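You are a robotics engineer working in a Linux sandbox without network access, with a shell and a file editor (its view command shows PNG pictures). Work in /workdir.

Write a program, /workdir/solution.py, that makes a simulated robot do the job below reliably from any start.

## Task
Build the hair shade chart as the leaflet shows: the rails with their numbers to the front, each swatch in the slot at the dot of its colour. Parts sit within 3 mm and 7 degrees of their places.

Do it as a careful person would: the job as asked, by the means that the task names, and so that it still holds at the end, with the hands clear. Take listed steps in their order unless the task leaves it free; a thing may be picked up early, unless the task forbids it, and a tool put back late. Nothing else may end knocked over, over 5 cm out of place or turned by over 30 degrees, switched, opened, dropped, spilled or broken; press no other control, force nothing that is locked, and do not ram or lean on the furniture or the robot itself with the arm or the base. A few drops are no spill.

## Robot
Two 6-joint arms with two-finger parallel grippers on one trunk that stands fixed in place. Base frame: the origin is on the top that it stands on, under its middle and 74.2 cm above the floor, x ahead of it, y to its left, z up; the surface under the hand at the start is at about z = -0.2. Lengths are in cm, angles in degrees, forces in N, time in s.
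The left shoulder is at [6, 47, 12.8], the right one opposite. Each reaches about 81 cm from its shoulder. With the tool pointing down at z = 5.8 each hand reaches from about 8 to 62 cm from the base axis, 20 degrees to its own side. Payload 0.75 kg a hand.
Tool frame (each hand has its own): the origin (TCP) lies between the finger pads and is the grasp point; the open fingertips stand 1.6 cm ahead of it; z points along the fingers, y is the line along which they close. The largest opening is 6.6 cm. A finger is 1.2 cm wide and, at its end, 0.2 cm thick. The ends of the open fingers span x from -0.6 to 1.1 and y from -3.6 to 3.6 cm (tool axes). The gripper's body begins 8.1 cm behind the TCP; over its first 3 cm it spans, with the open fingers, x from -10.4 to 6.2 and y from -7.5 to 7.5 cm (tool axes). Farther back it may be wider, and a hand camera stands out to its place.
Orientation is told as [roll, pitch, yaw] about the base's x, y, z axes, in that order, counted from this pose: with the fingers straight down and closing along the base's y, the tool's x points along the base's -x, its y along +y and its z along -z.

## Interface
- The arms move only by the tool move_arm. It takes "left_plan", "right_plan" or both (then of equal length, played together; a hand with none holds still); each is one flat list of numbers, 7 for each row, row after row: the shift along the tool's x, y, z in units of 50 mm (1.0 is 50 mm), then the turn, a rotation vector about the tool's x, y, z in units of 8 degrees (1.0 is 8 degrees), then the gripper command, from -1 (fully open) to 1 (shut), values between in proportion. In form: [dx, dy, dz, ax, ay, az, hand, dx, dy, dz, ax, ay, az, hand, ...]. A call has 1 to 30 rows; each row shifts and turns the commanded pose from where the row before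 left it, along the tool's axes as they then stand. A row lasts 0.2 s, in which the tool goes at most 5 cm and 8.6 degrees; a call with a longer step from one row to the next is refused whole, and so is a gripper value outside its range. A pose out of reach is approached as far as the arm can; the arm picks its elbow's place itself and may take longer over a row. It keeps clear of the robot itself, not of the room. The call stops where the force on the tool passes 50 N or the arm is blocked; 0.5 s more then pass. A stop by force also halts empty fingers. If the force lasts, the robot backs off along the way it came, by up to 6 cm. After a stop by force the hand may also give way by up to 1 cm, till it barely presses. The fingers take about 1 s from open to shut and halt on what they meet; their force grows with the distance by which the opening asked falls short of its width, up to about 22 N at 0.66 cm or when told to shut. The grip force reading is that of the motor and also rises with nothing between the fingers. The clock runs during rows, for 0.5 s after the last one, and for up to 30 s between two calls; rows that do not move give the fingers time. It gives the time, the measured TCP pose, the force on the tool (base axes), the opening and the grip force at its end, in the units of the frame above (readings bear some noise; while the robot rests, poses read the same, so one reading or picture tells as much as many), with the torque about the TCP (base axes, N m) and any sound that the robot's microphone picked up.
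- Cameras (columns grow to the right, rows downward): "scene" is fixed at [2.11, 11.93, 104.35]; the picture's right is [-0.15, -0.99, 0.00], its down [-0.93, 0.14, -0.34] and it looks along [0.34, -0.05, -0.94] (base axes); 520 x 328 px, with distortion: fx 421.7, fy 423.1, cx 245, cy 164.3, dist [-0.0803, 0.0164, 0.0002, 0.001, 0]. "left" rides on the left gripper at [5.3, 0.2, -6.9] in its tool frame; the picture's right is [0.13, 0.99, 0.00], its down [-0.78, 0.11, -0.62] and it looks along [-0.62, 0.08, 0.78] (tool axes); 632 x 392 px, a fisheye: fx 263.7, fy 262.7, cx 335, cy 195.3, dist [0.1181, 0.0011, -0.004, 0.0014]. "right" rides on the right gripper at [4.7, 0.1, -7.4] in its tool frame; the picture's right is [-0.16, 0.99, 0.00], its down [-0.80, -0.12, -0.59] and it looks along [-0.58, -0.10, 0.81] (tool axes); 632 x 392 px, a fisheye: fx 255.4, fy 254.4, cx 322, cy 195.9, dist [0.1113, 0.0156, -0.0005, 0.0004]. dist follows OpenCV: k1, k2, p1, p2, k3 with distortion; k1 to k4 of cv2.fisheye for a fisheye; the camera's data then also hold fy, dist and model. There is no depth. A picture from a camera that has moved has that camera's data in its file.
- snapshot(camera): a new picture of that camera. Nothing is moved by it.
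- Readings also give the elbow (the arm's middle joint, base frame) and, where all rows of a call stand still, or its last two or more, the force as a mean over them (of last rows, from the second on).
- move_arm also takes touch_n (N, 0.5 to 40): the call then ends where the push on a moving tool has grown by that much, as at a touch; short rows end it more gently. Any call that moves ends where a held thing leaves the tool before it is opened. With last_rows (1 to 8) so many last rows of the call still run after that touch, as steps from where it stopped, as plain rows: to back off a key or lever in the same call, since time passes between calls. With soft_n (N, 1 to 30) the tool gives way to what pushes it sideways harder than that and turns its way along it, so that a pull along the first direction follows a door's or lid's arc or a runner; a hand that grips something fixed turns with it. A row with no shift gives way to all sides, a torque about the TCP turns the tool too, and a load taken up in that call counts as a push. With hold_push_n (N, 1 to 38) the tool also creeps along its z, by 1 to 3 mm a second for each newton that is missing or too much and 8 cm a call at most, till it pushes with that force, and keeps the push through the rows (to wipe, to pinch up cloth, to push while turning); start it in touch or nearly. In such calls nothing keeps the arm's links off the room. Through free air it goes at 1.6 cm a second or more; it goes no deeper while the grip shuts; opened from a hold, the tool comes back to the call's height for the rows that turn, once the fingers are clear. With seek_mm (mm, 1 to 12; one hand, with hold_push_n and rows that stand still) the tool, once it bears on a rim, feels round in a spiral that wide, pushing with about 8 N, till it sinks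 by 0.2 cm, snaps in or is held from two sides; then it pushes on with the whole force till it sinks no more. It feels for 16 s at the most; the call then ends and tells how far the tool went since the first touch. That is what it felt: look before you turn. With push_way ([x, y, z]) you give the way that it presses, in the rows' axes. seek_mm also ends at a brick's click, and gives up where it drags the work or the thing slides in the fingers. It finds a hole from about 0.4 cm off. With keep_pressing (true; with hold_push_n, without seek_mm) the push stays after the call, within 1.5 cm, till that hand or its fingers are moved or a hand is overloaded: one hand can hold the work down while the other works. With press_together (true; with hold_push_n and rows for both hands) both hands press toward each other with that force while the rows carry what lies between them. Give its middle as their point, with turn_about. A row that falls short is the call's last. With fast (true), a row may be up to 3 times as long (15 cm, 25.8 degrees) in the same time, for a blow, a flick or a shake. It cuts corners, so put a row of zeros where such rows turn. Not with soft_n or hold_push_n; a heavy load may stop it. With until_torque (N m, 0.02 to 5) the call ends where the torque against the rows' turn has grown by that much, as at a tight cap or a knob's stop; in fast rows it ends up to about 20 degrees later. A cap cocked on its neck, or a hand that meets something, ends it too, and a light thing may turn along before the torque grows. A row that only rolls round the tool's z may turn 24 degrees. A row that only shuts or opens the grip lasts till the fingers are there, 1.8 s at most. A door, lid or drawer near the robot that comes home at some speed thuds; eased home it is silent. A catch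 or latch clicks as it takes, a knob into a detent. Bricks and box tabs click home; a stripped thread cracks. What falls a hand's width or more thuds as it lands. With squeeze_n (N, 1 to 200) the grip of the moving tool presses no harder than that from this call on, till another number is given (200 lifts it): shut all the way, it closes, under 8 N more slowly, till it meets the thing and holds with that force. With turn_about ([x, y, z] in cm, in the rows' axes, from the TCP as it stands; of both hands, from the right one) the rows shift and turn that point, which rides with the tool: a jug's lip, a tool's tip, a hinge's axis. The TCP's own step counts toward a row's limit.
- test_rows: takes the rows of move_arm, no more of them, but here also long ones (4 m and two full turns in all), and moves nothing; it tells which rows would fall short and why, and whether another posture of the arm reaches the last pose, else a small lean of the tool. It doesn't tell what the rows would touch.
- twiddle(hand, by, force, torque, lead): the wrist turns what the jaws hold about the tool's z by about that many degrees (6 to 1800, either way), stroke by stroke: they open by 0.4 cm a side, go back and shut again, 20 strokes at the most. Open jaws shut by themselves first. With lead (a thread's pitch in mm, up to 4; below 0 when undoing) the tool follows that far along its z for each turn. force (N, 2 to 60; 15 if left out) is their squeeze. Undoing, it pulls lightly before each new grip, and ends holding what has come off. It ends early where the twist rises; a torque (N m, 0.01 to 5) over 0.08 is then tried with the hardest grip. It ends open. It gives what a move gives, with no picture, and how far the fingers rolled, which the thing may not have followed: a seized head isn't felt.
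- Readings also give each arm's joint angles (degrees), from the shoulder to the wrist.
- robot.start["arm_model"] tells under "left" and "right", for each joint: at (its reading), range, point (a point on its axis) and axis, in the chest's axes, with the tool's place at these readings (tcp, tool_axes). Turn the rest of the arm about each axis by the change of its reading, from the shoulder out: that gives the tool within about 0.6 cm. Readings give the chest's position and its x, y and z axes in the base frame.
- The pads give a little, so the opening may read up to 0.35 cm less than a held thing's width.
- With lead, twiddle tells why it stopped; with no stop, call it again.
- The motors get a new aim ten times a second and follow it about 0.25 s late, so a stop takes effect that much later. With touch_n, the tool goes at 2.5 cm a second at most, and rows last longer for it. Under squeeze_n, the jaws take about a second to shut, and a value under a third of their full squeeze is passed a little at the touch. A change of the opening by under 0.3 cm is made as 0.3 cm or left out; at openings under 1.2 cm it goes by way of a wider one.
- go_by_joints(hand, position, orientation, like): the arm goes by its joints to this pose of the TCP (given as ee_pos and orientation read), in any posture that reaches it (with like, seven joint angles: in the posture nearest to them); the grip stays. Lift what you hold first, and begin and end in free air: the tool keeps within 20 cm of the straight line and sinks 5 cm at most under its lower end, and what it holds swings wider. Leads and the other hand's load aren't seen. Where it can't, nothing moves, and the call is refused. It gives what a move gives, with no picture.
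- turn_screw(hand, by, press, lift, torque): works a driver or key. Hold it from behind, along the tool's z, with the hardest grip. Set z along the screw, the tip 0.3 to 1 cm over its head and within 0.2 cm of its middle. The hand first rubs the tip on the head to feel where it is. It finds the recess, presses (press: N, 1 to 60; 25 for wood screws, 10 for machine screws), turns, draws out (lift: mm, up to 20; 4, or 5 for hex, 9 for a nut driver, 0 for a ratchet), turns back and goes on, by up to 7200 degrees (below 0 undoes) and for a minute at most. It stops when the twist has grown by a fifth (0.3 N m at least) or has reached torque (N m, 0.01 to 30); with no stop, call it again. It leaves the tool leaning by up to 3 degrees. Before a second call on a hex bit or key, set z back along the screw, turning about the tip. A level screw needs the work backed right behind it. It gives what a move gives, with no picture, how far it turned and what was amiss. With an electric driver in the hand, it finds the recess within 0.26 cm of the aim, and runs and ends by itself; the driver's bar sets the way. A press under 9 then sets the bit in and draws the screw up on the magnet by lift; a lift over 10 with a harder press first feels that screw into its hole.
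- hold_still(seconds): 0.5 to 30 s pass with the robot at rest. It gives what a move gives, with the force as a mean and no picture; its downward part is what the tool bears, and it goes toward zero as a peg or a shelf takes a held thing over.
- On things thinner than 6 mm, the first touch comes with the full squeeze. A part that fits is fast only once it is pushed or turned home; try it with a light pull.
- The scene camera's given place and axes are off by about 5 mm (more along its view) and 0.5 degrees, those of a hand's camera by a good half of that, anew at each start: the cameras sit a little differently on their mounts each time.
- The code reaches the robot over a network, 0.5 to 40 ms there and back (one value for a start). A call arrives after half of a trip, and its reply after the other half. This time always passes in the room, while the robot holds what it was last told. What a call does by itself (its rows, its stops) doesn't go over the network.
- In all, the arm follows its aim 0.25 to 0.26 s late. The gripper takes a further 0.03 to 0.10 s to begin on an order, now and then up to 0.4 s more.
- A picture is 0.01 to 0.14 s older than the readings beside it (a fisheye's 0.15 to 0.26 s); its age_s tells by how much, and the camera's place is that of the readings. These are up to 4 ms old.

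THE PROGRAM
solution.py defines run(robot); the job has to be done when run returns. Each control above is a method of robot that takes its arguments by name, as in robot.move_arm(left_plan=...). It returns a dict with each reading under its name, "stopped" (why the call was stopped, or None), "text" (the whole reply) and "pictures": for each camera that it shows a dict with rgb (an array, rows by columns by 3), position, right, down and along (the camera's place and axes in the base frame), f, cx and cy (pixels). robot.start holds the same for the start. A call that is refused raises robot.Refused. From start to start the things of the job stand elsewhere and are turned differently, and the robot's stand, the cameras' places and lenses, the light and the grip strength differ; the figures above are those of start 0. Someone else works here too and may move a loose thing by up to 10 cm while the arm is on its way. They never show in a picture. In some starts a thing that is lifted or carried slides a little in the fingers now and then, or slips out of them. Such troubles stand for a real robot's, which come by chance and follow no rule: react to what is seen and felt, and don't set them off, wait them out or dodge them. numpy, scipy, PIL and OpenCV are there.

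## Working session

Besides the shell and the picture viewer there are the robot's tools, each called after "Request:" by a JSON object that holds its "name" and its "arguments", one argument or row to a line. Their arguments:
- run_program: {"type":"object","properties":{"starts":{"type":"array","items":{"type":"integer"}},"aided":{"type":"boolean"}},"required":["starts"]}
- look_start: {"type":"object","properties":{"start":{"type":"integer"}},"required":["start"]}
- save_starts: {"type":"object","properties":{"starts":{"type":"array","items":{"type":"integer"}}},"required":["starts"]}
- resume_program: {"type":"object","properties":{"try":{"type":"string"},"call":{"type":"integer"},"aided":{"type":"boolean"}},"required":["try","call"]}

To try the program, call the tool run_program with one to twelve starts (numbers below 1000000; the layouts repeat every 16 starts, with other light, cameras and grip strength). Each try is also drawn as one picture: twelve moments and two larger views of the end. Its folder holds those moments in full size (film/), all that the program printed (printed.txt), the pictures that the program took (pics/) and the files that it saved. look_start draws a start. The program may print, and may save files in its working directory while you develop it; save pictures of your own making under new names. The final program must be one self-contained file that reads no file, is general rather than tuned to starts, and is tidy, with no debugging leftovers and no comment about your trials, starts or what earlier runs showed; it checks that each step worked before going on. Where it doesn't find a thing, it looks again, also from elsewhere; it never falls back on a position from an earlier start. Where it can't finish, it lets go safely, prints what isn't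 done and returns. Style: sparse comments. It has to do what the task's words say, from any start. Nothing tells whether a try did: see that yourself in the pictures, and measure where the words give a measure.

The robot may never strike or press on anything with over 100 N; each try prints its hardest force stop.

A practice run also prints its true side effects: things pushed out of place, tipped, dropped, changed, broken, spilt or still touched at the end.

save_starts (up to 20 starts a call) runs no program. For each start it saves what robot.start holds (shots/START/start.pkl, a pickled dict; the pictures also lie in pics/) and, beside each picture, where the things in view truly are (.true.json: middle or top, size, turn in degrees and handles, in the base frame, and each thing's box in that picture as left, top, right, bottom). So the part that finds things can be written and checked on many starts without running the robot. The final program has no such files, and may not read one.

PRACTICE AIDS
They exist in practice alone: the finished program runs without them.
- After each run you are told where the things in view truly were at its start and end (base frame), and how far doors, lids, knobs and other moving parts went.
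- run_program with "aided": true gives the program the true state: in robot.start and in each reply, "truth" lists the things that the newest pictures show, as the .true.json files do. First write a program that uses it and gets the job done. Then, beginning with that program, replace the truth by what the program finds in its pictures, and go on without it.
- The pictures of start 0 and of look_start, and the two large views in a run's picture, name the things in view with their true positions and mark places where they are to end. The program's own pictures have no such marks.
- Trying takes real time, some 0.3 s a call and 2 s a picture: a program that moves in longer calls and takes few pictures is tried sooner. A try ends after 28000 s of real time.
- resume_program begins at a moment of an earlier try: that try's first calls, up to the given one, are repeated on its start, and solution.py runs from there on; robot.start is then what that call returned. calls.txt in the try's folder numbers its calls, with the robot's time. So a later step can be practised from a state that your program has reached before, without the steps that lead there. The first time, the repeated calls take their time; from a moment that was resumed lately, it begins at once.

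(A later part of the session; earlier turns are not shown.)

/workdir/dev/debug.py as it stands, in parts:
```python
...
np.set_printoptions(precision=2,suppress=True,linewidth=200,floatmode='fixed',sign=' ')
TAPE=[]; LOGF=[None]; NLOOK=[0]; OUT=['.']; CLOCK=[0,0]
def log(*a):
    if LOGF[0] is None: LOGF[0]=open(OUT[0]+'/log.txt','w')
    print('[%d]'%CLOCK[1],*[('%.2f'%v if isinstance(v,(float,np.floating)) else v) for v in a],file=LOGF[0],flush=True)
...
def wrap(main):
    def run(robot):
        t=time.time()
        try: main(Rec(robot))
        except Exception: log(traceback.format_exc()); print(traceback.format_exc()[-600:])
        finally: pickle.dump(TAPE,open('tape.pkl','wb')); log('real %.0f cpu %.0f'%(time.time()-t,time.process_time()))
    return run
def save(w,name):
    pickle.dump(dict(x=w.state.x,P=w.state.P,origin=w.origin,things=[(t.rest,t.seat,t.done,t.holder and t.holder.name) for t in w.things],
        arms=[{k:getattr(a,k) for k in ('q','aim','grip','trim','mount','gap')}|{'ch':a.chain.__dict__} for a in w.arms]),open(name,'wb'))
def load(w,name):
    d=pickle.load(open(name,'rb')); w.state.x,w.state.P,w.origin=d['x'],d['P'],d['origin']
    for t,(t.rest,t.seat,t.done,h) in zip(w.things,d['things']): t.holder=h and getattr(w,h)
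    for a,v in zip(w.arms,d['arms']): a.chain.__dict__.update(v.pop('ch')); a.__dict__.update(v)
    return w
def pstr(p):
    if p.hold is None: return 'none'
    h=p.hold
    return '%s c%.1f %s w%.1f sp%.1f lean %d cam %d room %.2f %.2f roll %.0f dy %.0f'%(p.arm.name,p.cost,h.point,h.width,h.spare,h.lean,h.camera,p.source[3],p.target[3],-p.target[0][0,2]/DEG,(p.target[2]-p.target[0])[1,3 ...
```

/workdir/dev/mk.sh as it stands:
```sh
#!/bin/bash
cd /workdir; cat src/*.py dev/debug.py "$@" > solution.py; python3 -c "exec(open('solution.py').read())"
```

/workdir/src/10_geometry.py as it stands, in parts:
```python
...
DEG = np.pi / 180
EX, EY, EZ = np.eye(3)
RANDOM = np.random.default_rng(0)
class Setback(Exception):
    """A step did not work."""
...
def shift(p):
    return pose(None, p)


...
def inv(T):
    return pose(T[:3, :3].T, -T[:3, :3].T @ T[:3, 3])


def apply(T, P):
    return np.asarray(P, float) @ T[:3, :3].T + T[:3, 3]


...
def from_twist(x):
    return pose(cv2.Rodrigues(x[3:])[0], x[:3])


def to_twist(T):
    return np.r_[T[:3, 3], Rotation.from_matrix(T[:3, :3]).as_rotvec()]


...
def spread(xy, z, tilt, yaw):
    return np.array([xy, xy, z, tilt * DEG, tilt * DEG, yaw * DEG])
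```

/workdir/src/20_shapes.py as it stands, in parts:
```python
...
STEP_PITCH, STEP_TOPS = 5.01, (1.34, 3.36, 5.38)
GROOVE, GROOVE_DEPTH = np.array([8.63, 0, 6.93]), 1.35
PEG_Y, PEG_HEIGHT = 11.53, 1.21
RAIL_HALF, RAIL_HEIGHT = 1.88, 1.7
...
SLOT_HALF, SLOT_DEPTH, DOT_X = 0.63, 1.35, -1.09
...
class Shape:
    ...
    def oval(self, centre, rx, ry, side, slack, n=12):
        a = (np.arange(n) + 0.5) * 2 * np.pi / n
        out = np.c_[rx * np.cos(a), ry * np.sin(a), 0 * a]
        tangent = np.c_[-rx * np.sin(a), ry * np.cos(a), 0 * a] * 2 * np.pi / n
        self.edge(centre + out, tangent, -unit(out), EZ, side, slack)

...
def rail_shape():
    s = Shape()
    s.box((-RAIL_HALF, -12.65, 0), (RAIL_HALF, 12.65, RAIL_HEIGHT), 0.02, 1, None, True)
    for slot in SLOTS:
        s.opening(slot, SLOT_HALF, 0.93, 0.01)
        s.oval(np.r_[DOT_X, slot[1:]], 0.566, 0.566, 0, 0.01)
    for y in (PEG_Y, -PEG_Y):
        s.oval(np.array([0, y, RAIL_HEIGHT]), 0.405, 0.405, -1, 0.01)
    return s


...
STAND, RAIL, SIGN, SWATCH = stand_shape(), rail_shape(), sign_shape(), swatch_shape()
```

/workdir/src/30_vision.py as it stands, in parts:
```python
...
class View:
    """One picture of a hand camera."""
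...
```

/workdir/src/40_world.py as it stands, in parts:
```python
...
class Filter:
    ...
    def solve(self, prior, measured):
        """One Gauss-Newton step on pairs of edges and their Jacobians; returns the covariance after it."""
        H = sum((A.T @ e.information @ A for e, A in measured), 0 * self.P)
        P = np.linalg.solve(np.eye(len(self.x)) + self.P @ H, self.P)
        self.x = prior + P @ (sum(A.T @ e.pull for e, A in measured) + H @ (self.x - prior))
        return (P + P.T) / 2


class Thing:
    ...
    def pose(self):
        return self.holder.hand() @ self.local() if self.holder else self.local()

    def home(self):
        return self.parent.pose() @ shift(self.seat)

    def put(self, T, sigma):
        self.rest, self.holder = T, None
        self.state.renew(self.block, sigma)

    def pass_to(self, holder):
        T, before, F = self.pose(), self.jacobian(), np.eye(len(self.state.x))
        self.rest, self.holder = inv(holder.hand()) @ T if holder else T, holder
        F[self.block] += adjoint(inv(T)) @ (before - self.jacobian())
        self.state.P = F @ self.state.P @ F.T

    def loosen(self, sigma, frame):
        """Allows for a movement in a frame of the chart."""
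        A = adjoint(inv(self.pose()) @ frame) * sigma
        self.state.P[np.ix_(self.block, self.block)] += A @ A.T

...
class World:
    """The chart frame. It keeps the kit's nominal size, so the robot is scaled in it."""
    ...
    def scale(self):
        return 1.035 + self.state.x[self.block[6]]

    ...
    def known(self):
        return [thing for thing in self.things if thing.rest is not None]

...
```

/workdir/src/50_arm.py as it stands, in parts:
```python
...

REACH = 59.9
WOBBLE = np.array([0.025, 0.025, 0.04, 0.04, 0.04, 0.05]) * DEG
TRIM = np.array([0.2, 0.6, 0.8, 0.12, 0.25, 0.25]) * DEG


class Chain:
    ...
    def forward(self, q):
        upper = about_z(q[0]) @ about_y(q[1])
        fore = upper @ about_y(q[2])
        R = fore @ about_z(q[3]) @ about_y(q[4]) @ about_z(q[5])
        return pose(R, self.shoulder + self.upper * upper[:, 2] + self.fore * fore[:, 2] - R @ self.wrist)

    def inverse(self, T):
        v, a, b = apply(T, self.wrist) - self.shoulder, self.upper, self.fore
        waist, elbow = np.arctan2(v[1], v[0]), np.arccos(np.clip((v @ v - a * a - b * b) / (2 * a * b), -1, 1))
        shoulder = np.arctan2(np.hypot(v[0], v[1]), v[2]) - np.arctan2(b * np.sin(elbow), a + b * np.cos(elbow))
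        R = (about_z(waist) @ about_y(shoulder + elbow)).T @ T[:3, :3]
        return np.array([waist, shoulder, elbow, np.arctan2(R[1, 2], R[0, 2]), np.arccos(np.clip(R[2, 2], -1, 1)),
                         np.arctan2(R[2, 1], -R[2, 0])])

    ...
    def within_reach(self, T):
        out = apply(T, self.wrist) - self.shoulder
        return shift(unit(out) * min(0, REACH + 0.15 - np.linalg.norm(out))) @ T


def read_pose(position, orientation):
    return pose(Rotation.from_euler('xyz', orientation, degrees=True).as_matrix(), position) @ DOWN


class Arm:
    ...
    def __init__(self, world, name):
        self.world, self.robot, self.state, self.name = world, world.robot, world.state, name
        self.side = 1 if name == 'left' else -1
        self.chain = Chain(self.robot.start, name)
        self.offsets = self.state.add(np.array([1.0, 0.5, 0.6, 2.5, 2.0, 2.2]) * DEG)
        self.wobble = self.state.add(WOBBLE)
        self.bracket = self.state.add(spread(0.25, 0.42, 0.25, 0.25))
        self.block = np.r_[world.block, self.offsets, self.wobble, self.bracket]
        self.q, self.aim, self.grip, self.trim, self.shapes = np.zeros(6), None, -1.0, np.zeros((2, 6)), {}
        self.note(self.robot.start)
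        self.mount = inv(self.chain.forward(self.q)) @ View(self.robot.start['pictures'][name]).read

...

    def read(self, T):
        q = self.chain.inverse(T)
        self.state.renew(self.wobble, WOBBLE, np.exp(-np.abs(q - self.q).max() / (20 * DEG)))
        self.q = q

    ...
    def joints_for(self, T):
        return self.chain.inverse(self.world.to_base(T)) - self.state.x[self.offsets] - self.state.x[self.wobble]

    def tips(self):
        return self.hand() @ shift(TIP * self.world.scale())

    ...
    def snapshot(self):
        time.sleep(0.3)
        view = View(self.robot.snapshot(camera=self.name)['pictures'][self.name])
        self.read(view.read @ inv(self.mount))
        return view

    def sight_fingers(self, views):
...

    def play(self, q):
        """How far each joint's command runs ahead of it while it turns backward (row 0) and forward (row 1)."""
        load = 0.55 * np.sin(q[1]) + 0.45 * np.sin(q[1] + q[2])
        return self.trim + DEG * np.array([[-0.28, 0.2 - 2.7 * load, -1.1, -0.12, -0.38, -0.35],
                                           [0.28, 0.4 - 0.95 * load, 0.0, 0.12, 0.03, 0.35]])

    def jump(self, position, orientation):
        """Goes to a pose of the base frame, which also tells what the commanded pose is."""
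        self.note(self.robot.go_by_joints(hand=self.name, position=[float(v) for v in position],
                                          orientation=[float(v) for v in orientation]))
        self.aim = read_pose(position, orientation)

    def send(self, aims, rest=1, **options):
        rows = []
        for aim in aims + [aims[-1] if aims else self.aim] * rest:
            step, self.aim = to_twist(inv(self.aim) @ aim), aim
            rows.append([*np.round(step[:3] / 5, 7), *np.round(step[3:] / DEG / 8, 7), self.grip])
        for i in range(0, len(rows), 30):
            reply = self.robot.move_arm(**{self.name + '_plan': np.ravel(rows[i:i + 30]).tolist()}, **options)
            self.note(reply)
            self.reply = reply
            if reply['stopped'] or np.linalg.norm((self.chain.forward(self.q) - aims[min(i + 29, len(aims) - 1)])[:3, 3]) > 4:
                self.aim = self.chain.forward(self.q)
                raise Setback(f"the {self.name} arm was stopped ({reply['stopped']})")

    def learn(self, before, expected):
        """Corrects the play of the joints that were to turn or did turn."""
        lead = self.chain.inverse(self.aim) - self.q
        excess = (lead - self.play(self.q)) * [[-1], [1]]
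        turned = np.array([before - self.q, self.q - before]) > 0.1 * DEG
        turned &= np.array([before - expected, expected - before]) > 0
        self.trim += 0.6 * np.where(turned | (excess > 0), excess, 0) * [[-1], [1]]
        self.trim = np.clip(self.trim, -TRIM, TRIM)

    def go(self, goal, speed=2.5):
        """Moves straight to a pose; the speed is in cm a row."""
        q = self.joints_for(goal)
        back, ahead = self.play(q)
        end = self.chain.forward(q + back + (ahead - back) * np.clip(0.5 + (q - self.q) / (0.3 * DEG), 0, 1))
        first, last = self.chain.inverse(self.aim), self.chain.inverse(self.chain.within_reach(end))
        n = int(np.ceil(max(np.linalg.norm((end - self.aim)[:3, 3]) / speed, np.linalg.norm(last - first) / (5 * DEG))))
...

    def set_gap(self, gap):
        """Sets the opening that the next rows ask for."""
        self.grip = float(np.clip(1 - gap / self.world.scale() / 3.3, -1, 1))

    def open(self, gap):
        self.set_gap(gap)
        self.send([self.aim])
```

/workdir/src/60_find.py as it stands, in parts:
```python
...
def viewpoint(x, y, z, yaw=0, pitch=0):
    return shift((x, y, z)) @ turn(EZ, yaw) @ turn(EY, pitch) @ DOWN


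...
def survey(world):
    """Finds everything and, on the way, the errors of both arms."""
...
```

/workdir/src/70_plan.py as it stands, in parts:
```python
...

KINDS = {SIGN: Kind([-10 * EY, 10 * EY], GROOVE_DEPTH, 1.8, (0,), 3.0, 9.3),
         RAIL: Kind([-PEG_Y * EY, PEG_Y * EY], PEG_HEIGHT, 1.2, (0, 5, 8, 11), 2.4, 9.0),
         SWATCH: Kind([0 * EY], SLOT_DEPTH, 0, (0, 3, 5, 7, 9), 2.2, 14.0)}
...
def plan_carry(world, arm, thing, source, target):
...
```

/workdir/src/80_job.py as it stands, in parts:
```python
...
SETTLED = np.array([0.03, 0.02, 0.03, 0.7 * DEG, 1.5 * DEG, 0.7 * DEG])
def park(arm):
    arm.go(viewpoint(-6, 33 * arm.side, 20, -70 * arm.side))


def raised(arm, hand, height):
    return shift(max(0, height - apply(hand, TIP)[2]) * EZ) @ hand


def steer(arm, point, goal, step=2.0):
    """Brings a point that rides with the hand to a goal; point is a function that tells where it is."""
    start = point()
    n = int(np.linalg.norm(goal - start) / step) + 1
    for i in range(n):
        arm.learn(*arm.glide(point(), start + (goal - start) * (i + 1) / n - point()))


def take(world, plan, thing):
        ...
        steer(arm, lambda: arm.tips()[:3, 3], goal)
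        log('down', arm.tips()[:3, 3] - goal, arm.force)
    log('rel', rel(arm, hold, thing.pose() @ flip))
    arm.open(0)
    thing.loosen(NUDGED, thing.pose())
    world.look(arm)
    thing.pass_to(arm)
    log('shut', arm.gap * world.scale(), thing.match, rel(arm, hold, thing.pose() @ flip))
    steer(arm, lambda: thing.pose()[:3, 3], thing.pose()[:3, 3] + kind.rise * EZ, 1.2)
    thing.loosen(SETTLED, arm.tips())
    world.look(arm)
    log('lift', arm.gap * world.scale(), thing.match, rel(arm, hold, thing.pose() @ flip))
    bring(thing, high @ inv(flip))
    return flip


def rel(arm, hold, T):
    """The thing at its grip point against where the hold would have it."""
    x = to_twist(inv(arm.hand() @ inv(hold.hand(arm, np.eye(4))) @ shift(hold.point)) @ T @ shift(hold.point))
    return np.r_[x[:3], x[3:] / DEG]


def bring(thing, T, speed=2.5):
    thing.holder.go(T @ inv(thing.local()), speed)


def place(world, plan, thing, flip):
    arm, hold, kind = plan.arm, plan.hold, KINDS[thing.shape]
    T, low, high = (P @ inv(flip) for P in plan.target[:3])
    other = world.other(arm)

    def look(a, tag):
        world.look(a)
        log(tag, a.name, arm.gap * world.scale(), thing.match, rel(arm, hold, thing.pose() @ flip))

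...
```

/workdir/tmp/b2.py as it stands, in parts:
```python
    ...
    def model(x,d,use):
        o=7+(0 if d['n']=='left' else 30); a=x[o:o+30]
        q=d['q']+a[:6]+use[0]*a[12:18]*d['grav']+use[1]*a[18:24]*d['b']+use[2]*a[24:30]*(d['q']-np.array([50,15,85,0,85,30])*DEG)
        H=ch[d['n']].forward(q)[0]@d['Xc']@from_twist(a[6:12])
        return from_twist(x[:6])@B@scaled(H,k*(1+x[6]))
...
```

Request:
{"name": "run_program", "arguments": {
  "starts": [3],
  "aided": true
}}

```text
start 3: the program ran to its end; ended at 192 s after 63 calls; force stops 0; side effects: none; picture: runs/012_start3/film.png
truly, at the start (base frame, cm): header sign middle [36.7, 26.9, 5.1], turned 102.0 degrees; natural shade rail middle [31.2, 24.8, 0.9], turned 93.0 degrees; hair swatch middle [37.3, -28.6, 3.4], turned 102.0 degrees; hair swatch middle [30.4, -34.7, 3.4], turned -78.0 degrees; hair swatch middle [35.3, -19.8, 3.4], turned 102.0 degrees; hair swatch middle [28.5, -25.9, 3.4], turned -78.0 degrees; hair swatch middle [39.2, -37.5, 3.4], turned 102.0 degrees; warm shade rail middle [22.9, 23.8, 0.9], turned 102.0 degrees; hair swatch middle [44.7, -36.0, 3.4], turned 108.0 degrees; hair swatch middle [44.1, -22.5, 3.4], turned -78.0 degrees; hair swatch middle [29.4, -30.3, 3.4], turned -78.0 degrees; hair swatch middle [31.4, -39.2, 3.4], turned -78.0 degrees; hair swatch middle [46.1, -31.3, 3.4], turned -79.0 degrees; cool shade rail middle [16.4, 22.4, 0.9], turned -78.0 degrees; hair swatch middle [36.3, -24.2, 3.4], turned 102.0 degrees; hair swatch middle [27.5, -21.5, 3.4], turned -78.0 degrees
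truly, at the end (base frame, cm): header sign middle [36.7, 26.9, 5.1], turned 102.0 degrees; natural shade rail middle [31.2, 24.8, 0.9], turned 93.0 degrees; hair swatch middle [37.3, -28.6, 3.4], turned 102.0 degrees; hair swatch middle [30.4, -34.7, 3.4], turned -78.0 degrees; hair swatch middle [35.3, -19.8, 3.4], turned 102.0 degrees; hair swatch middle [28.5, -25.9, 3.4], turned -78.0 degrees; hair swatch middle [39.2, -37.5, 3.4], turned 102.0 degrees; warm shade rail middle [22.9, 23.8, 0.9], turned 102.0 degrees; hair swatch middle [44.7, -36.0, 3.4], turned 108.0 degrees; hair swatch middle [44.1, -22.5, 3.4], turned -78.0 degrees; hair swatch middle [29.4, -30.3, 3.4], turned -78.0 degrees; hair swatch middle [31.4, -39.2, 3.4], turned -78.0 degrees; hair swatch middle [46.1, -31.3, 3.4], turned -79.0 degrees; cool shade rail middle [16.4, 22.4, 0.9], turned -78.0 degrees; hair swatch middle [36.3, -24.2, 3.4], turned 102.0 degrees; hair swatch middle [27.5, -21.5, 3.4], turned -78.0 degrees
time_s: 192.0
left_ee_pos: [32.99, 31.61, 12.94]
left_orientation: [-1.8, 1.0, -90.2]
left_wrist_force: [1.0, -0.6, -0.8]
left_ft_torque: [-0.03, -0.05, -0.03]
left_finger_gap: 6.59
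left_grasp_force: 0.0
left_joint angles: [29.7, -4.5, 0.0, 114.5, 0.0, 72.0, -60.6]
left_elbow: [9.1, 45.19, 43.22]
right_ee_pos: [24.13, -30.07, 25.62]
right_orientation: [-0.7, 0.7, 0.0]
right_wrist_force: [1.9, 0.7, 1.0]
right_ft_torque: [-0.05, 0.02, 0.05]
right_finger_gap: 6.59
right_grasp_force: 0.1
right_joint angles: [43.1, -20.1, 0.0, 105.2, 0.0, 95.9, 43.0]
right_elbow: [2.53, -50.21, 42.97]
left joints allow a turn about the tool's z of: [110.0, -230.0]
chest position: [-0.0, 0.01, 12.79]
chest axes: [[1.0, 0.0, 0.0], [0.0, 1.0, 0.0], [0.0, 0.0, 1.0]]
every row is in reach [[-0.00  1.00  0.00 33.31]
 [ 1.00  0.00  0.00 31.25]
 [ 0.00  0.00 -1.00 14.00]
 [ 0.00  0.00  0.00  1.00]]
```

```bash
cd /workdir && cat runs/012_start3/log.txt
```

```text
[4] jump         [ 1.64 -2.83  6.49  1.15  0.70 -0.26]
[6] again        [ 1.84 -2.68  6.79  1.15  0.65 -0.26]
[8] again        [ 1.84 -2.58  6.59  1.15  0.65 -0.21]
[9] tiny [-0.04  0.01 -0.60  0.00  0.00 -0.00]
[11] tiny         [ 1.38 -2.03  6.48  1.20  0.70 -0.26]
[14] transl       [ 1.73 -2.53  5.63  1.20  0.70 -0.01]
[17] transl       [ 1.38 -1.78  6.28  1.20  0.70 -0.01]
[20] transl       [ 0.78 -2.48  6.43  1.20  0.70 -0.01]
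[23] twist        [ 1.28 -2.18  6.08  1.05  0.70 -0.01]
[26] twist        [ 1.13 -2.18  6.48  1.20  0.60 -0.01]
[29] twist        [ 0.98 -2.18  6.18  1.10  0.60 -0.06]
[32] pitch        [ 1.68 -2.33  6.88  1.10  0.40 -0.01]
[35] pitch        [ 1.53 -2.18  7.33  1.05  0.40 -0.21]
[38] pitch        [ 1.38 -3.03  6.58  1.00  0.55  0.09]
[41] both         [ 0.88 -2.68  5.73  0.95  0.60  0.09]
[44] both         [ 0.48 -2.68  6.13  1.15  0.60 -0.01]
[47] both         [-0.47 -3.03  6.63  1.10  0.60  0.19]
[50] jump         [ 0.79 -2.28  6.24  1.10  0.60  0.19]
[54] two calls    [ 1.09 -2.23  5.99  1.10  0.60  0.19]
[58] two calls    [ 0.74 -2.43  5.79  1.10  0.60  0.19]
[62] two calls    [ 1.19 -2.98  6.49  1.15  0.60  0.19]
[63] REPLY test_rows None every row is in reach
[63] real 119 cpu 1
```

```bash
cd /workdir && export OMP_NUM_THREADS=1 && python3 - <<'E'
import pickle
t=pickle.load(open('runs/010_start1/tape.pkl','rb'))
for i in (57,58): print(t[i][0],{k:v for k,v in t[i][2].items() if k.startswith('left')})
print({k:v for k,v in t[58][2]['pictures']['left'].items() if k!='rgb'})
print(t[58][2].keys())
E
```

```text
move_arm {'left_ee_pos': [42.68, 8.96, 17.54], 'left_orientation': [-0.5, -0.5, -85.6], 'left_wrist_force': [3.0, -3.6, 1.1], 'left_ft_torque': [-0.02, 0.0, -0.02], 'left_finger_gap': 0.37, 'left_grasp_force': 28.0, 'left_joint angles': [45.8, 38.2, 0.0, 42.5, 0.7, 99.2, -39.8], 'left_elbow': [22.22, 30.29, 32.69], "left joints allow a turn about the tool's z of": [130.0, -210.0]}
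snapshot {}
{'position': array([41.7 , 14.36, 25.05]), 'right': array([0.9902, 0.0918, 0.105 ]), 'down': array([ 0.021 , -0.8422,  0.5387]), 'along': array([ 0.1378, -0.5312, -0.836 ]), 'f': 254.4, 'cx': 310.1, 'cy': 205.2, 'fy': 253.5, 'dist': array([ 0.1071,  0.0234, -0.0008,  0.0016]), 'model': 'fisheye', 'age_s': 0.229}
dict_keys(['stopped', 'text', 'taken', 'truth', 'pictures'])
```

```bash
cd /workdir && export OMP_NUM_THREADS=1 && python3 - <<'E'
s=open('src/50_arm.py').read()
s=s.replace("REACH = 59.9","REACH = 59.4").replace("TRIM = np.array([0.2, 0.6, 0.8, 0.12, 0.25, 0.25]) * DEG\n","")
s=s.replace("REACH + 0.15","REACH + 0.35")
a=s.index("        self.q, self.aim, self.grip"); b=s.index("    def read(self")
s=s[:a]+'''        self.grip, self.shapes, self.friction, self.way = -1.0, {}, np.ones(6), np.zeros(6)
        self.aim, angles = self.readings(self.robot.start)
        self.q = self.chain.inverse(self.aim)
        self.zero, self.mount = self.q - angles, inv(self.aim) @ View(self.robot.start['pictures'][name]).read
        self.note(self.robot.start)

    def readings(self, reply):
        angles = np.array(reply[self.name + '_joint angles'])[[0, 1, 3, 4, 5, 6]] * DEG
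        return (read_pose(reply[self.name + '_ee_pos'], reply[self.name + '_orientation']),
                angles * [-self.side, 1, 1, -self.side, 1, -self.side])

    def note(self, reply):
        """Takes in a reply. Pose and joint angles are both rounded, and together they tell more than each."""
        self.gap, self.force = reply[self.name + '_finger_gap'], np.array(reply[self.name + '_wrist_force'])
        T, angles = self.readings(reply)
        q = self.chain.inverse(T)
        J = np.array([to_twist(inv(T) @ self.chain.forward(q + 1e-5 * e)) for e in np.eye(6)]) * 1e5
        J[:, :3] *= 0.1 * DEG / 0.01
        self.joints = q + np.linalg.solve(J @ J.T + np.eye(6), angles + self.zero - q)
        self.read(self.joints)

'''+s[b:]
s=s.replace('''    def read(self, T):
        q = self.chain.inverse(T)
''','''    def read(self, q):
''').replace("self.read(view.read @ inv(self.mount))","self.read(self.chain.inverse(view.read @ inv(self.mount)))")
a=s.index("    def play(self"); b=s.index("    def set_gap")
s=s[:a]+'''    def play(self, q):
        """Middle and half width of the band in which each joint's command moves while friction holds the joint."""
        load = 0.55 * np.sin(q[1]) + 0.45 * np.sin(q[1] + q[2])
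        return (DEG * np.array([0, 0.3 - 1.85 * load, -0.55, 0, -0.17, 0]),
                DEG * np.array([0.26, 0.1 + 0.85 * load, 0.48, 0.08, 0.2, 0.3]) * self.friction)

    def jump(self, position, orientation):
        self.note(self.robot.go_by_joints(hand=self.name, position=list(position), orientation=list(orientation)))
        self.aim = read_pose(position, orientation)

    def send(self, aims):
        """Commands these poses of the base frame, one a row."""
        aims = aims + aims[-1:]
        for i in range(0, len(aims), 30):
            rows = []
            for aim in aims[i:i + 30]:
                step, self.aim = to_twist(inv(self.aim) @ aim), aim
                rows += [*np.round(step[:3] / 5, 7), *np.round(step[3:] / DEG / 8, 7), self.grip]
            reply = self.robot.move_arm(**{self.name + '_plan': [float(v) for v in rows]})
            self.note(reply)
            if reply['stopped']:
                self.aim, self.way = self.chain.forward(self.joints), np.zeros(6)
                raise Setback(reply['stopped'])

    def settle(self, slack, way):
        """Takes the command, which drifts and is not told, to lie at this place in each joint's band."""
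        self.aim, self.way = self.chain.forward(self.joints + self.play(self.joints)[0] + slack), way

    def go(self, goal, speed=2.5):
        """Moves straight to a pose through free air; the speed is in cm a row."""
        chain, first = self.chain, self.joints
        start, end = chain.forward(first), chain.within_reach(chain.forward(self.joints_for(goal)))
        last = chain.inverse(end)
        n = int(max(np.linalg.norm((end - start)[:3, 3]) / speed, np.linalg.norm(last - first) / (5 * DEG))) + 3
        while True:
            aims, before, slack = [self.aim], first, chain.inverse(self.aim) - first - self.play(first)[0]
            for t in (1 - np.cos(np.linspace(0, np.pi, n)[1:])) / 2:
                q = chain.inverse(chain.within_reach(pose(chain.forward(first + t * (last - first))[:3, :3],
                                                          (start + t * (end - start))[:3, 3])))
                middle, half = self.play(q)
                slack, before = np.clip(slack + 6 * (q - before), -half, half), q
                aims.append(chain.forward(q + middle + slack))
            steps = np.array([to_twist(inv(a) @ b) for a, b in zip(aims, aims[1:])])
            if np.linalg.norm(steps[:, :3], axis=1).max() < 4.8 and np.linalg.norm(steps[:, 3:], axis=1).max() < 8 * DEG:
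                break
            n += 1
        self.send(aims[1:])
        self.settle(slack, np.zeros(6))

    def glide(self, point, by, free=True):
        """Shifts a point that rides with the hand along a short straight way, planning through the joints' play.

        The command does not turn, as that makes the wrist jitter. In free air the outcome corrects the model.
        """
        chain, start = self.chain, self.joints
        local, (middle, half) = apply(inv(self.hand(start)), point), self.play(start)
        aims, q, n = [self.aim], start, int(np.linalg.norm(by) / 0.3) + 1
        for part in np.arange(1, n + 1) / n:
            here, command = apply(self.hand(q), local), chain.inverse(aims[-1])
            J = np.array([apply(self.hand(q + 1e-5 * e), local) - here for e in np.eye(6)]) * 1e5
            K = np.array([chain.inverse(shift(1e-3 * e) @ aims[-1]) - command for e in np.eye(3)]) * 1e3
            doubt = RANDOM.normal(size=(5, 1, 6)) * (0.02 * DEG + 0.07 * half)
            doubt, best = np.concatenate([doubt, -doubt]), np.zeros(3)
            for size in 0.8 * 0.6 ** np.arange(10):
                trials = np.vstack([np.zeros(3), RANDOM.normal(size=(250, 3)) * size])
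                aimed = chain.inverse(shift(best) @ aims[-1]) - middle + trials @ K + doubt
                miss = (np.clip(q, aimed - half, aimed + half) - q) @ J - (point + part * by - here)
                best = best + trials[((miss ** 2 @ [1, 1, 0.3]).mean(0) + 3e-4 * ((best + trials) ** 2).sum(1)).argmin()]
            rows = int(np.linalg.norm(best) / 0.4) + 1
            aims += [chain.within_reach(shift(best * (i + 1) / rows) @ aims[-1]) for i in range(rows)]
            aimed = chain.inverse(aims[-1]) - middle
            q = np.clip(q, aimed - half, aimed + half)
        self.send(aims[1:])
        if free:
            middle, half = self.play(self.joints)
            slack, way = chain.inverse(self.aim) - self.joints - middle, np.sign(aimed - q)
            way *= (way * (self.joints - start) > 0.09 * DEG) & (way * (q - start) > 0)
            self.friction = np.clip(self.friction * (1 + 0.2 * (way * self.way < 0) * (slack * way / half - 1)), 0.5, 1.8)
            self.settle(np.where(way, way * half, np.clip(slack, -half, half)), np.where(way, way, self.way))

'''+s[b:]
s=s.replace("self.send([self.aim])","self.send([self.aim])")
open('src/50_arm.py','w').write(s)

s=open('src/20_shapes.py').read()
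s=s.replace("6.93]), 1.35","6.93]), 1.66").replace("s.oval(np.r_[DOT_X, slot[1:]], 0.566","s.oval(np.r_[DOT_X, slot[1], RAIL_HEIGHT + 0.05], 0.566")
open('src/20_shapes.py','w').write(s)
s=open('src/70_plan.py').read()
s=s.replace("GROOVE_DEPTH, 1.8, (0,), 3.0, 9.3","GROOVE_DEPTH, 2.2, (0,), 3.0, 9.3").replace("PEG_HEIGHT, 1.2, (0, 5, 8, 11), 2.4","PEG_HEIGHT, 2.0, (0, 3, 6), 2.6")
open('src/70_plan.py','w').write(s)

s=open('src/80_job.py').read()
s=s.replace("        arm.learn(*arm.glide(point(), start + (goal - start) * (i + 1) / n - point()))","        arm.glide(point(), start + (goal - start) * (i + 1) / n - point(), free)").replace("goal, step=2.0)","goal, step=2.5, free=True)")
s=s.replace("thing.pose()[:3, 3] + kind.rise * EZ, 1.2)","thing.pose()[:3, 3] + kind.rise * EZ, 4)")
a=s.index("def place(")
s=s[:a]+'''def miss(thing, lead):
    """Where a lead point is, counted from the mouth that it has to pass."""
    return apply(thing.pose(), lead) - apply(thing.home(), lead + KINDS[thing.shape].rim * EZ)


def move_lead(thing, lead, to, free=True):
    thing.holder.glide(apply(thing.pose(), lead), to - miss(thing, lead), free)
    log('  lead', np.array(to, float), '->', *[miss(thing, l) for l in KINDS[thing.shape].leads], thing.holder.force)


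PECKS = [(0, 0), (0, 0), (0, 0.07), (0, -0.07), (0.06, 0), (-0.06, 0), (0, 0.14), (0, -0.14)]


def enter(world, thing, lead, look):
    """Brings a lead point down through its mouth, lifting and aiming anew whenever it lands on the rim."""
    arm = thing.holder
    for aside in PECKS:
        for _ in range(8):
            off = miss(thing, lead)
            if off[2] < 0.4 and np.abs(off[:2] - aside).max() < 0.03:
                break
            move_lead(thing, lead, (*aside, 0.08 + 0.55 * off[2] if off[2] > 0.16 else 0.6))
        move_lead(thing, lead, (*aside, -0.42), False)
        if miss(thing, lead)[2] < -0.22:
            return
        log('BLOCKED')
        move_lead(thing, lead, (*miss(thing, lead)[:2], 0.7))
        thing.loosen(SETTLED, arm.tips())
        look(arm, 'peck')
    raise Setback('it does not go in')


def place(world, plan, thing, flip):
    arm, hold, kind = plan.arm, plan.hold, KINDS[thing.shape]
    T, low, high = (P @ inv(flip) for P in plan.target[:3])
    other = world.other(arm)

    def look(a, tag):
        world.look(a)
        log(tag, a.name, arm.gap * world.scale(), thing.match, rel(arm, hold, thing.pose() @ flip))

    if thing.shape is RAIL:
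        for R in (thing.pose()[:3, :3], high[:3, :3]):
            bring(thing, pose(R, (-2, 27, kind.height)))
    bring(thing, high)
    thing.loosen(SETTLED, arm.tips())
    look(arm, 'high')
    bring(thing, low)
    if thing.shape is not SWATCH:
        for stop in ((T[0, 3] - 9, -19, 11, 50, -20), (T[0, 3] - 2, -22, 11, 80, -25)):
            other.go(viewpoint(*stop))
            look(other, 'observe')
    elif WATCH:
        other.go(viewpoint(T[0, 3] - 16, T[1, 3] + 13, 12, -35, -25))
        keep = world.state.x.copy(), world.state.P.copy(), [t.rest for t in world.things]
        thing.loosen(spread(0.1, 0.1, 1, 1), arm.tips())
        look(other, 'check')
        world.state.x, world.state.P = keep[:2]
        for t, t.rest in zip(world.things, keep[2]): pass
    first, last = kind.leads[0], kind.leads[-1]
    for _ in range(4):
        move_lead(thing, first, (0, 0, 1.0))
        amiss = to_twist(inv(low) @ thing.pose())[3:]
        log('amiss', amiss / DEG)
        if (np.abs(amiss) / DEG < ((1.5, 1.5, 1.2) if thing.shape is SWATCH else (0.5, 1.5, 0.25))).all():
            break
        hand = inv(arm.hand()) @ thing.pose()
        arm.send([arm.aim @ shift(arm.chain.wrist) @ from_twist(np.r_[0, 0, 0, hand[:3, :3] @ -amiss]) @ shift(-arm.chain.wrist)])
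    thing.loosen(SETTLED / 2, arm.tips())
    look(arm, 'low')
    enter(world, thing, first, look)
    if len(kind.leads) > 1:
        middle, push = 0 * first, 0
        for _ in range(14):
            off = miss(thing, last)
            if off[2] < -0.25:
                break
            aligned = abs(off[0]) < 0.04
            push = np.clip(push - 1.0 * off[0] * (not aligned), -0.6, 0.6)
            sink = min(-0.4 - off[2], -0.3) if aligned else max(0, 0.2 - off[2])
            move_lead(thing, middle, (push, 0, miss(thing, middle)[2] + sink), False)
            if aligned and miss(thing, last)[2] > -0.25:
                thing.loosen(SETTLED, arm.tips())
                look(arm, 'second')
    move_lead(thing, 0 * first, (0, 0, min(0.45 - kind.rim, miss(thing, 0 * first)[2])), False)
    thing.loosen(SETTLED, arm.tips())
    look(arm, 'deep')
    arm.open(hold.width + hold.spare)
    thing.pass_to(None)
    thing.put(thing.home() @ inv(flip), spread(0.05, 0.3, 1.5, 1))
    steer(arm, lambda: arm.tips()[:3, 3], arm.tips()[:3, 3] + 2 * T[:3, 2])
    arm.go(hold.hand(arm, shift((high - low)[2, 3] * T[0, 2] * EX) @ high @ flip))
    arm.set_gap(5)
    arm.go(raised(arm, arm.hand(), 18))
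    for a in (arm, other)[:1 + (thing.shape is not SWATCH or WATCH)]:
        world.look(a)
        log('placed', thing.match, to_twist(inv(thing.home()) @ thing.pose() @ flip) / [1, 1, 1, DEG, DEG, DEG], arm.friction)
'''
open('src/80_job.py','w').write(s)
s=open('dev/debug.py').read()
s=s.replace("    return v\nWorld.look","    LOOKS[n]=dict(arm=arm.name,camera=v.camera,scale=s.scale(),hands={a.name:(a.hand(),a.gap,a.mount) for a in s.arms},things={t.name:(t.pose(),t.holder and t.holder.name,t.match,t.seen) for t in s.known()})\n    return v\nWorld.look")
s=s.replace("TAPE=[];","TAPE=[]; LOOKS={};").replace("finally: pickle.dump","finally: pickle.dump(LOOKS,open('looks.pkl','wb')); pickle.dump")
open('dev/debug.py','w').write(s)
E
cat > dev/x1.py <<'E'
WATCH=True
def main(robot):
    w=World(robot); survey(w); park(w.right)
    save(w,'w%d.pkl'%CLOCK[1])
    for t in [w.sign]+w.rails+[w.rows[2][2],w.rows[2][3],w.rows[1][2],w.rows[1][3],w.rows[0][2],w.rows[0][4]]:
        if t is w.rows[2][2]: park(w.left); park(w.right)
        p=plan_carry(w,w.right if t.shape is SWATCH else w.left,t,t.pose(),t.home()); log('=====',t.name,pstr(p))
        place(w,p,t,take(w,p,t)); t.done=True; save(w,'w%d.pkl'%CLOCK[1])
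run=wrap(main)
E
dev/mk.sh dev/x1.py; cat > dev/tr.py <<'E'
# last true pose of every thing that moved
import pickle,sys,numpy as np
t=pickle.load(open('/workdir/runs/%s/tape.pkl'%sys.argv[1],'rb'))
for i in map(int,sys.argv[2:]):
    print(i,[(x['name'][:4],x['centre'],x['yaw'],x['tilt']) for x in t[i][2].get('truth') or [] if x['foot_top_z'][0]>1.2 or x['tilt']])
E
```

```text
(no output)
```

Request:
{"name": "run_program", "arguments": {
  "starts": [1,3,5],
  "aided": true
}}

```text
start 1: the program ran to its end; ended at 61 s after 32 calls; force stops 0; side effects: none; picture: runs/013_start1/film.png
truly, at the start (base frame, cm): header sign middle [43.7, 38.6, 5.3], turned 96.0 degrees; natural shade rail middle [37.5, 38.1, 0.9], turned 106.0 degrees; hair swatch middle [37.5, -18.3, 3.5], turned 96.0 degrees; hair swatch middle [29.7, -23.7, 3.5], turned -84.0 degrees; hair swatch middle [40.5, -25.5, 3.5], turned -110.0 degrees; hair swatch middle [28.8, -14.4, 3.5], turned -84.0 degrees; hair swatch middle [45.2, -12.8, 3.5], turned 96.0 degrees; warm shade rail middle [30.4, 37.5, 0.9], turned 98.0 degrees; hair swatch middle [48.6, -25.6, 3.5], turned 89.0 degrees; hair swatch middle [37.9, -22.9, 3.5], turned -84.0 degrees; hair swatch middle [29.2, -19.0, 3.5], turned -84.0 degrees; hair swatch middle [30.1, -28.3, 3.5], turned -84.0 degrees; hair swatch middle [36.6, -9.0, 3.5], turned 96.0 degrees; cool shade rail middle [22.4, 36.6, 0.9], turned -84.0 degrees; hair swatch middle [46.1, -22.1, 3.5], turned -84.0 degrees; hair swatch middle [28.3, -9.8, 3.5], turned -84.0 degrees
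truly, at the end (base frame, cm): header sign middle [43.7, 38.6, 5.3], turned 96.0 degrees; natural shade rail middle [37.5, 38.1, 0.9], turned 106.0 degrees; hair swatch middle [37.5, -18.3, 3.5], turned 96.0 degrees; hair swatch middle [29.7, -23.7, 3.5], turned -84.0 degrees; hair swatch middle [40.5, -25.5, 3.5], turned -110.0 degrees; hair swatch middle [28.8, -14.4, 3.5], turned -84.0 degrees; hair swatch middle [45.2, -12.8, 3.5], turned 96.0 degrees; warm shade rail middle [30.4, 37.5, 0.9], turned 98.0 degrees; hair swatch middle [48.6, -25.6, 3.5], turned 89.0 degrees; hair swatch middle [37.9, -22.9, 3.5], turned -84.0 degrees; hair swatch middle [29.2, -19.0, 3.5], turned -84.0 degrees; hair swatch middle [30.1, -28.3, 3.5], turned -84.0 degrees; hair swatch middle [36.6, -9.0, 3.5], turned 96.0 degrees; cool shade rail middle [22.4, 36.6, 0.9], turned -84.0 degrees; hair swatch middle [46.1, -22.1, 3.5], turned -84.0 degrees; hair swatch middle [28.3, -9.8, 3.5], turned -84.0 degrees
Traceback (most recent call last):
  File "solution.py", line 1359, in run
    try: main(Rec(robot))
         ~~~~^^^^^^^^^^^^
  File "solution.py", line 1378, in main
    save(w,'w%d.pkl'%CLOCK[1])
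    ~~~~^^^^^^^^^^^^^^^^^^^^^^
  File "solution.py", line 1365, in save
    arms=[{k:getattr(a,k) for k in ('q','aim','grip','trim','mount','gap')}|{'ch':a.chain.__dict__} for a in w.arms]),open(name,'wb'))
             ~~~~~~~^^^^^
AttributeError: 'Arm' object has no attribute 'trim'

start 3: the program ran to its end; ended at 57 s after 32 calls; force stops 0; side effects: none; picture: runs/013_start3/film.png
truly, at the start (base frame, cm): header sign middle [36.7, 26.9, 5.1], turned 102.0 degrees; natural shade rail middle [31.2, 24.8, 0.9], turned 93.0 degrees; hair swatch middle [37.3, -28.6, 3.4], turned 102.0 degrees; hair swatch middle [30.4, -34.7, 3.4], turned -78.0 degrees; hair swatch middle [35.3, -19.8, 3.4], turned 102.0 degrees; hair swatch middle [28.5, -25.9, 3.4], turned -78.0 degrees; hair swatch middle [39.2, -37.5, 3.4], turned 102.0 degrees; warm shade rail middle [22.9, 23.8, 0.9], turned 102.0 degrees; hair swatch middle [44.7, -36.0, 3.4], turned 108.0 degrees; hair swatch middle [44.1, -22.5, 3.4], turned -78.0 degrees; hair swatch middle [29.4, -30.3, 3.4], turned -78.0 degrees; hair swatch middle [31.4, -39.2, 3.4], turned -78.0 degrees; hair swatch middle [46.1, -31.3, 3.4], turned -79.0 degrees; cool shade rail middle [16.4, 22.4, 0.9], turned -78.0 degrees; hair swatch middle [36.3, -24.2, 3.4], turned 102.0 degrees; hair swatch middle [27.5, -21.5, 3.4], turned -78.0 degrees
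truly, at the end (base frame, cm): header sign middle [36.7, 26.9, 5.1], turned 102.0 degrees; natural shade rail middle [31.2, 24.8, 0.9], turned 93.0 degrees; hair swatch middle [37.3, -28.6, 3.4], turned 102.0 degrees; hair swatch middle [30.4, -34.7, 3.4], turned -78.0 degrees; hair swatch middle [35.3, -19.8, 3.4], turned 102.0 degrees; hair swatch middle [28.5, -25.9, 3.4], turned -78.0 degrees; hair swatch middle [39.2, -37.5, 3.4], turned 102.0 degrees; warm shade rail middle [22.9, 23.8, 0.9], turned 102.0 degrees; hair swatch middle [44.7, -36.0, 3.4], turned 108.0 degrees; hair swatch middle [44.1, -22.5, 3.4], turned -78.0 degrees; hair swatch middle [29.4, -30.3, 3.4], turned -78.0 degrees; hair swatch middle [31.4, -39.2, 3.4], turned -78.0 degrees; hair swatch middle [46.1, -31.3, 3.4], turned -79.0 degrees; cool shade rail middle [16.4, 22.4, 0.9], turned -78.0 degrees; hair swatch middle [36.3, -24.2, 3.4], turned 102.0 degrees; hair swatch middle [27.5, -21.5, 3.4], turned -78.0 degrees
Traceback (most recent call last):
  File "solution.py", line 1359, in run
    try: main(Rec(robot))
         ~~~~^^^^^^^^^^^^
  File "solution.py", line 1378, in main
    save(w,'w%d.pkl'%CLOCK[1])
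    ~~~~^^^^^^^^^^^^^^^^^^^^^^
  File "solution.py", line 1365, in save
    arms=[{k:getattr(a,k) for k in ('q','aim','grip','trim','mount','gap')}|{'ch':a.chain.__dict__} for a in w.arms]),open(name,'wb'))
             ~~~~~~~^^^^^
AttributeError: 'Arm' object has no attribute 'trim'

start 5: the program ran to its end; ended at 60 s after 32 calls; force stops 0; side effects: none; picture: runs/013_start5/film.png
truly, at the start (base frame, cm): header sign middle [49.8, 32.1, 5.6], turned 85.0 degrees; natural shade rail middle [41.8, 31.1, 1.1], turned -93.0 degrees; hair swatch middle [40.0, -33.9, 3.8], turned -95.0 degrees; hair swatch middle [23.7, -27.6, 3.8], turned -95.0 degrees; hair swatch middle [33.4, -14.2, 3.8], turned -93.0 degrees; hair swatch middle [24.6, -18.1, 3.8], turned -95.0 degrees; hair swatch middle [41.4, -19.7, 3.8], turned 85.0 degrees; warm shade rail middle [35.0, 33.5, 1.1], turned -95.0 degrees; hair swatch middle [40.9, -24.4, 3.8], turned -95.0 degrees; hair swatch middle [38.2, -27.2, 3.8], turned -103.0 degrees; hair swatch middle [24.1, -22.8, 3.8], turned -95.0 degrees; hair swatch middle [23.2, -32.3, 3.8], turned -95.0 degrees; hair swatch middle [32.1, -28.4, 3.8], turned -101.0 degrees; cool shade rail middle [28.1, 34.2, 1.1], turned -95.0 degrees; hair swatch middle [33.0, -18.9, 3.8], turned -95.0 degrees; hair swatch middle [25.0, -13.4, 3.8], turned -95.0 degrees
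truly, at the end (base frame, cm): header sign middle [49.8, 32.1, 5.6], turned 85.0 degrees; natural shade rail middle [41.8, 31.1, 1.1], turned -93.0 degrees; hair swatch middle [40.0, -33.9, 3.8], turned -95.0 degrees; hair swatch middle [23.7, -27.6, 3.8], turned -95.0 degrees; hair swatch middle [33.4, -14.2, 3.8], turned -93.0 degrees; hair swatch middle [24.6, -18.1, 3.8], turned -95.0 degrees; hair swatch middle [41.4, -19.7, 3.8], turned 85.0 degrees; warm shade rail middle [35.0, 33.5, 1.1], turned -95.0 degrees; hair swatch middle [40.9, -24.4, 3.8], turned -95.0 degrees; hair swatch middle [38.2, -27.2, 3.8], turned -103.0 degrees; hair swatch middle [24.1, -22.8, 3.8], turned -95.0 degrees; hair swatch middle [23.2, -32.3, 3.8], turned -95.0 degrees; hair swatch middle [32.1, -28.4, 3.8], turned -101.0 degrees; cool shade rail middle [28.1, 34.2, 1.1], turned -95.0 degrees; hair swatch middle [33.0, -18.9, 3.8], turned -95.0 degrees; hair swatch middle [25.0, -13.4, 3.8], turned -95.0 degrees
Traceback (most recent call last):
  File "solution.py", line 1359, in run
    try: main(Rec(robot))
         ~~~~^^^^^^^^^^^^
  File "solution.py", line 1378, in main
    save(w,'w%d.pkl'%CLOCK[1])
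    ~~~~^^^^^^^^^^^^^^^^^^^^^^
  File "solution.py", line 1365, in save
    arms=[{k:getattr(a,k) for k in ('q','aim','grip','trim','mount','gap')}|{'ch':a.chain.__dict__} for a in w.arms]),open(name,'wb'))
             ~~~~~~~^^^^^
AttributeError: 'Arm' object has no attribute 'trim'
```

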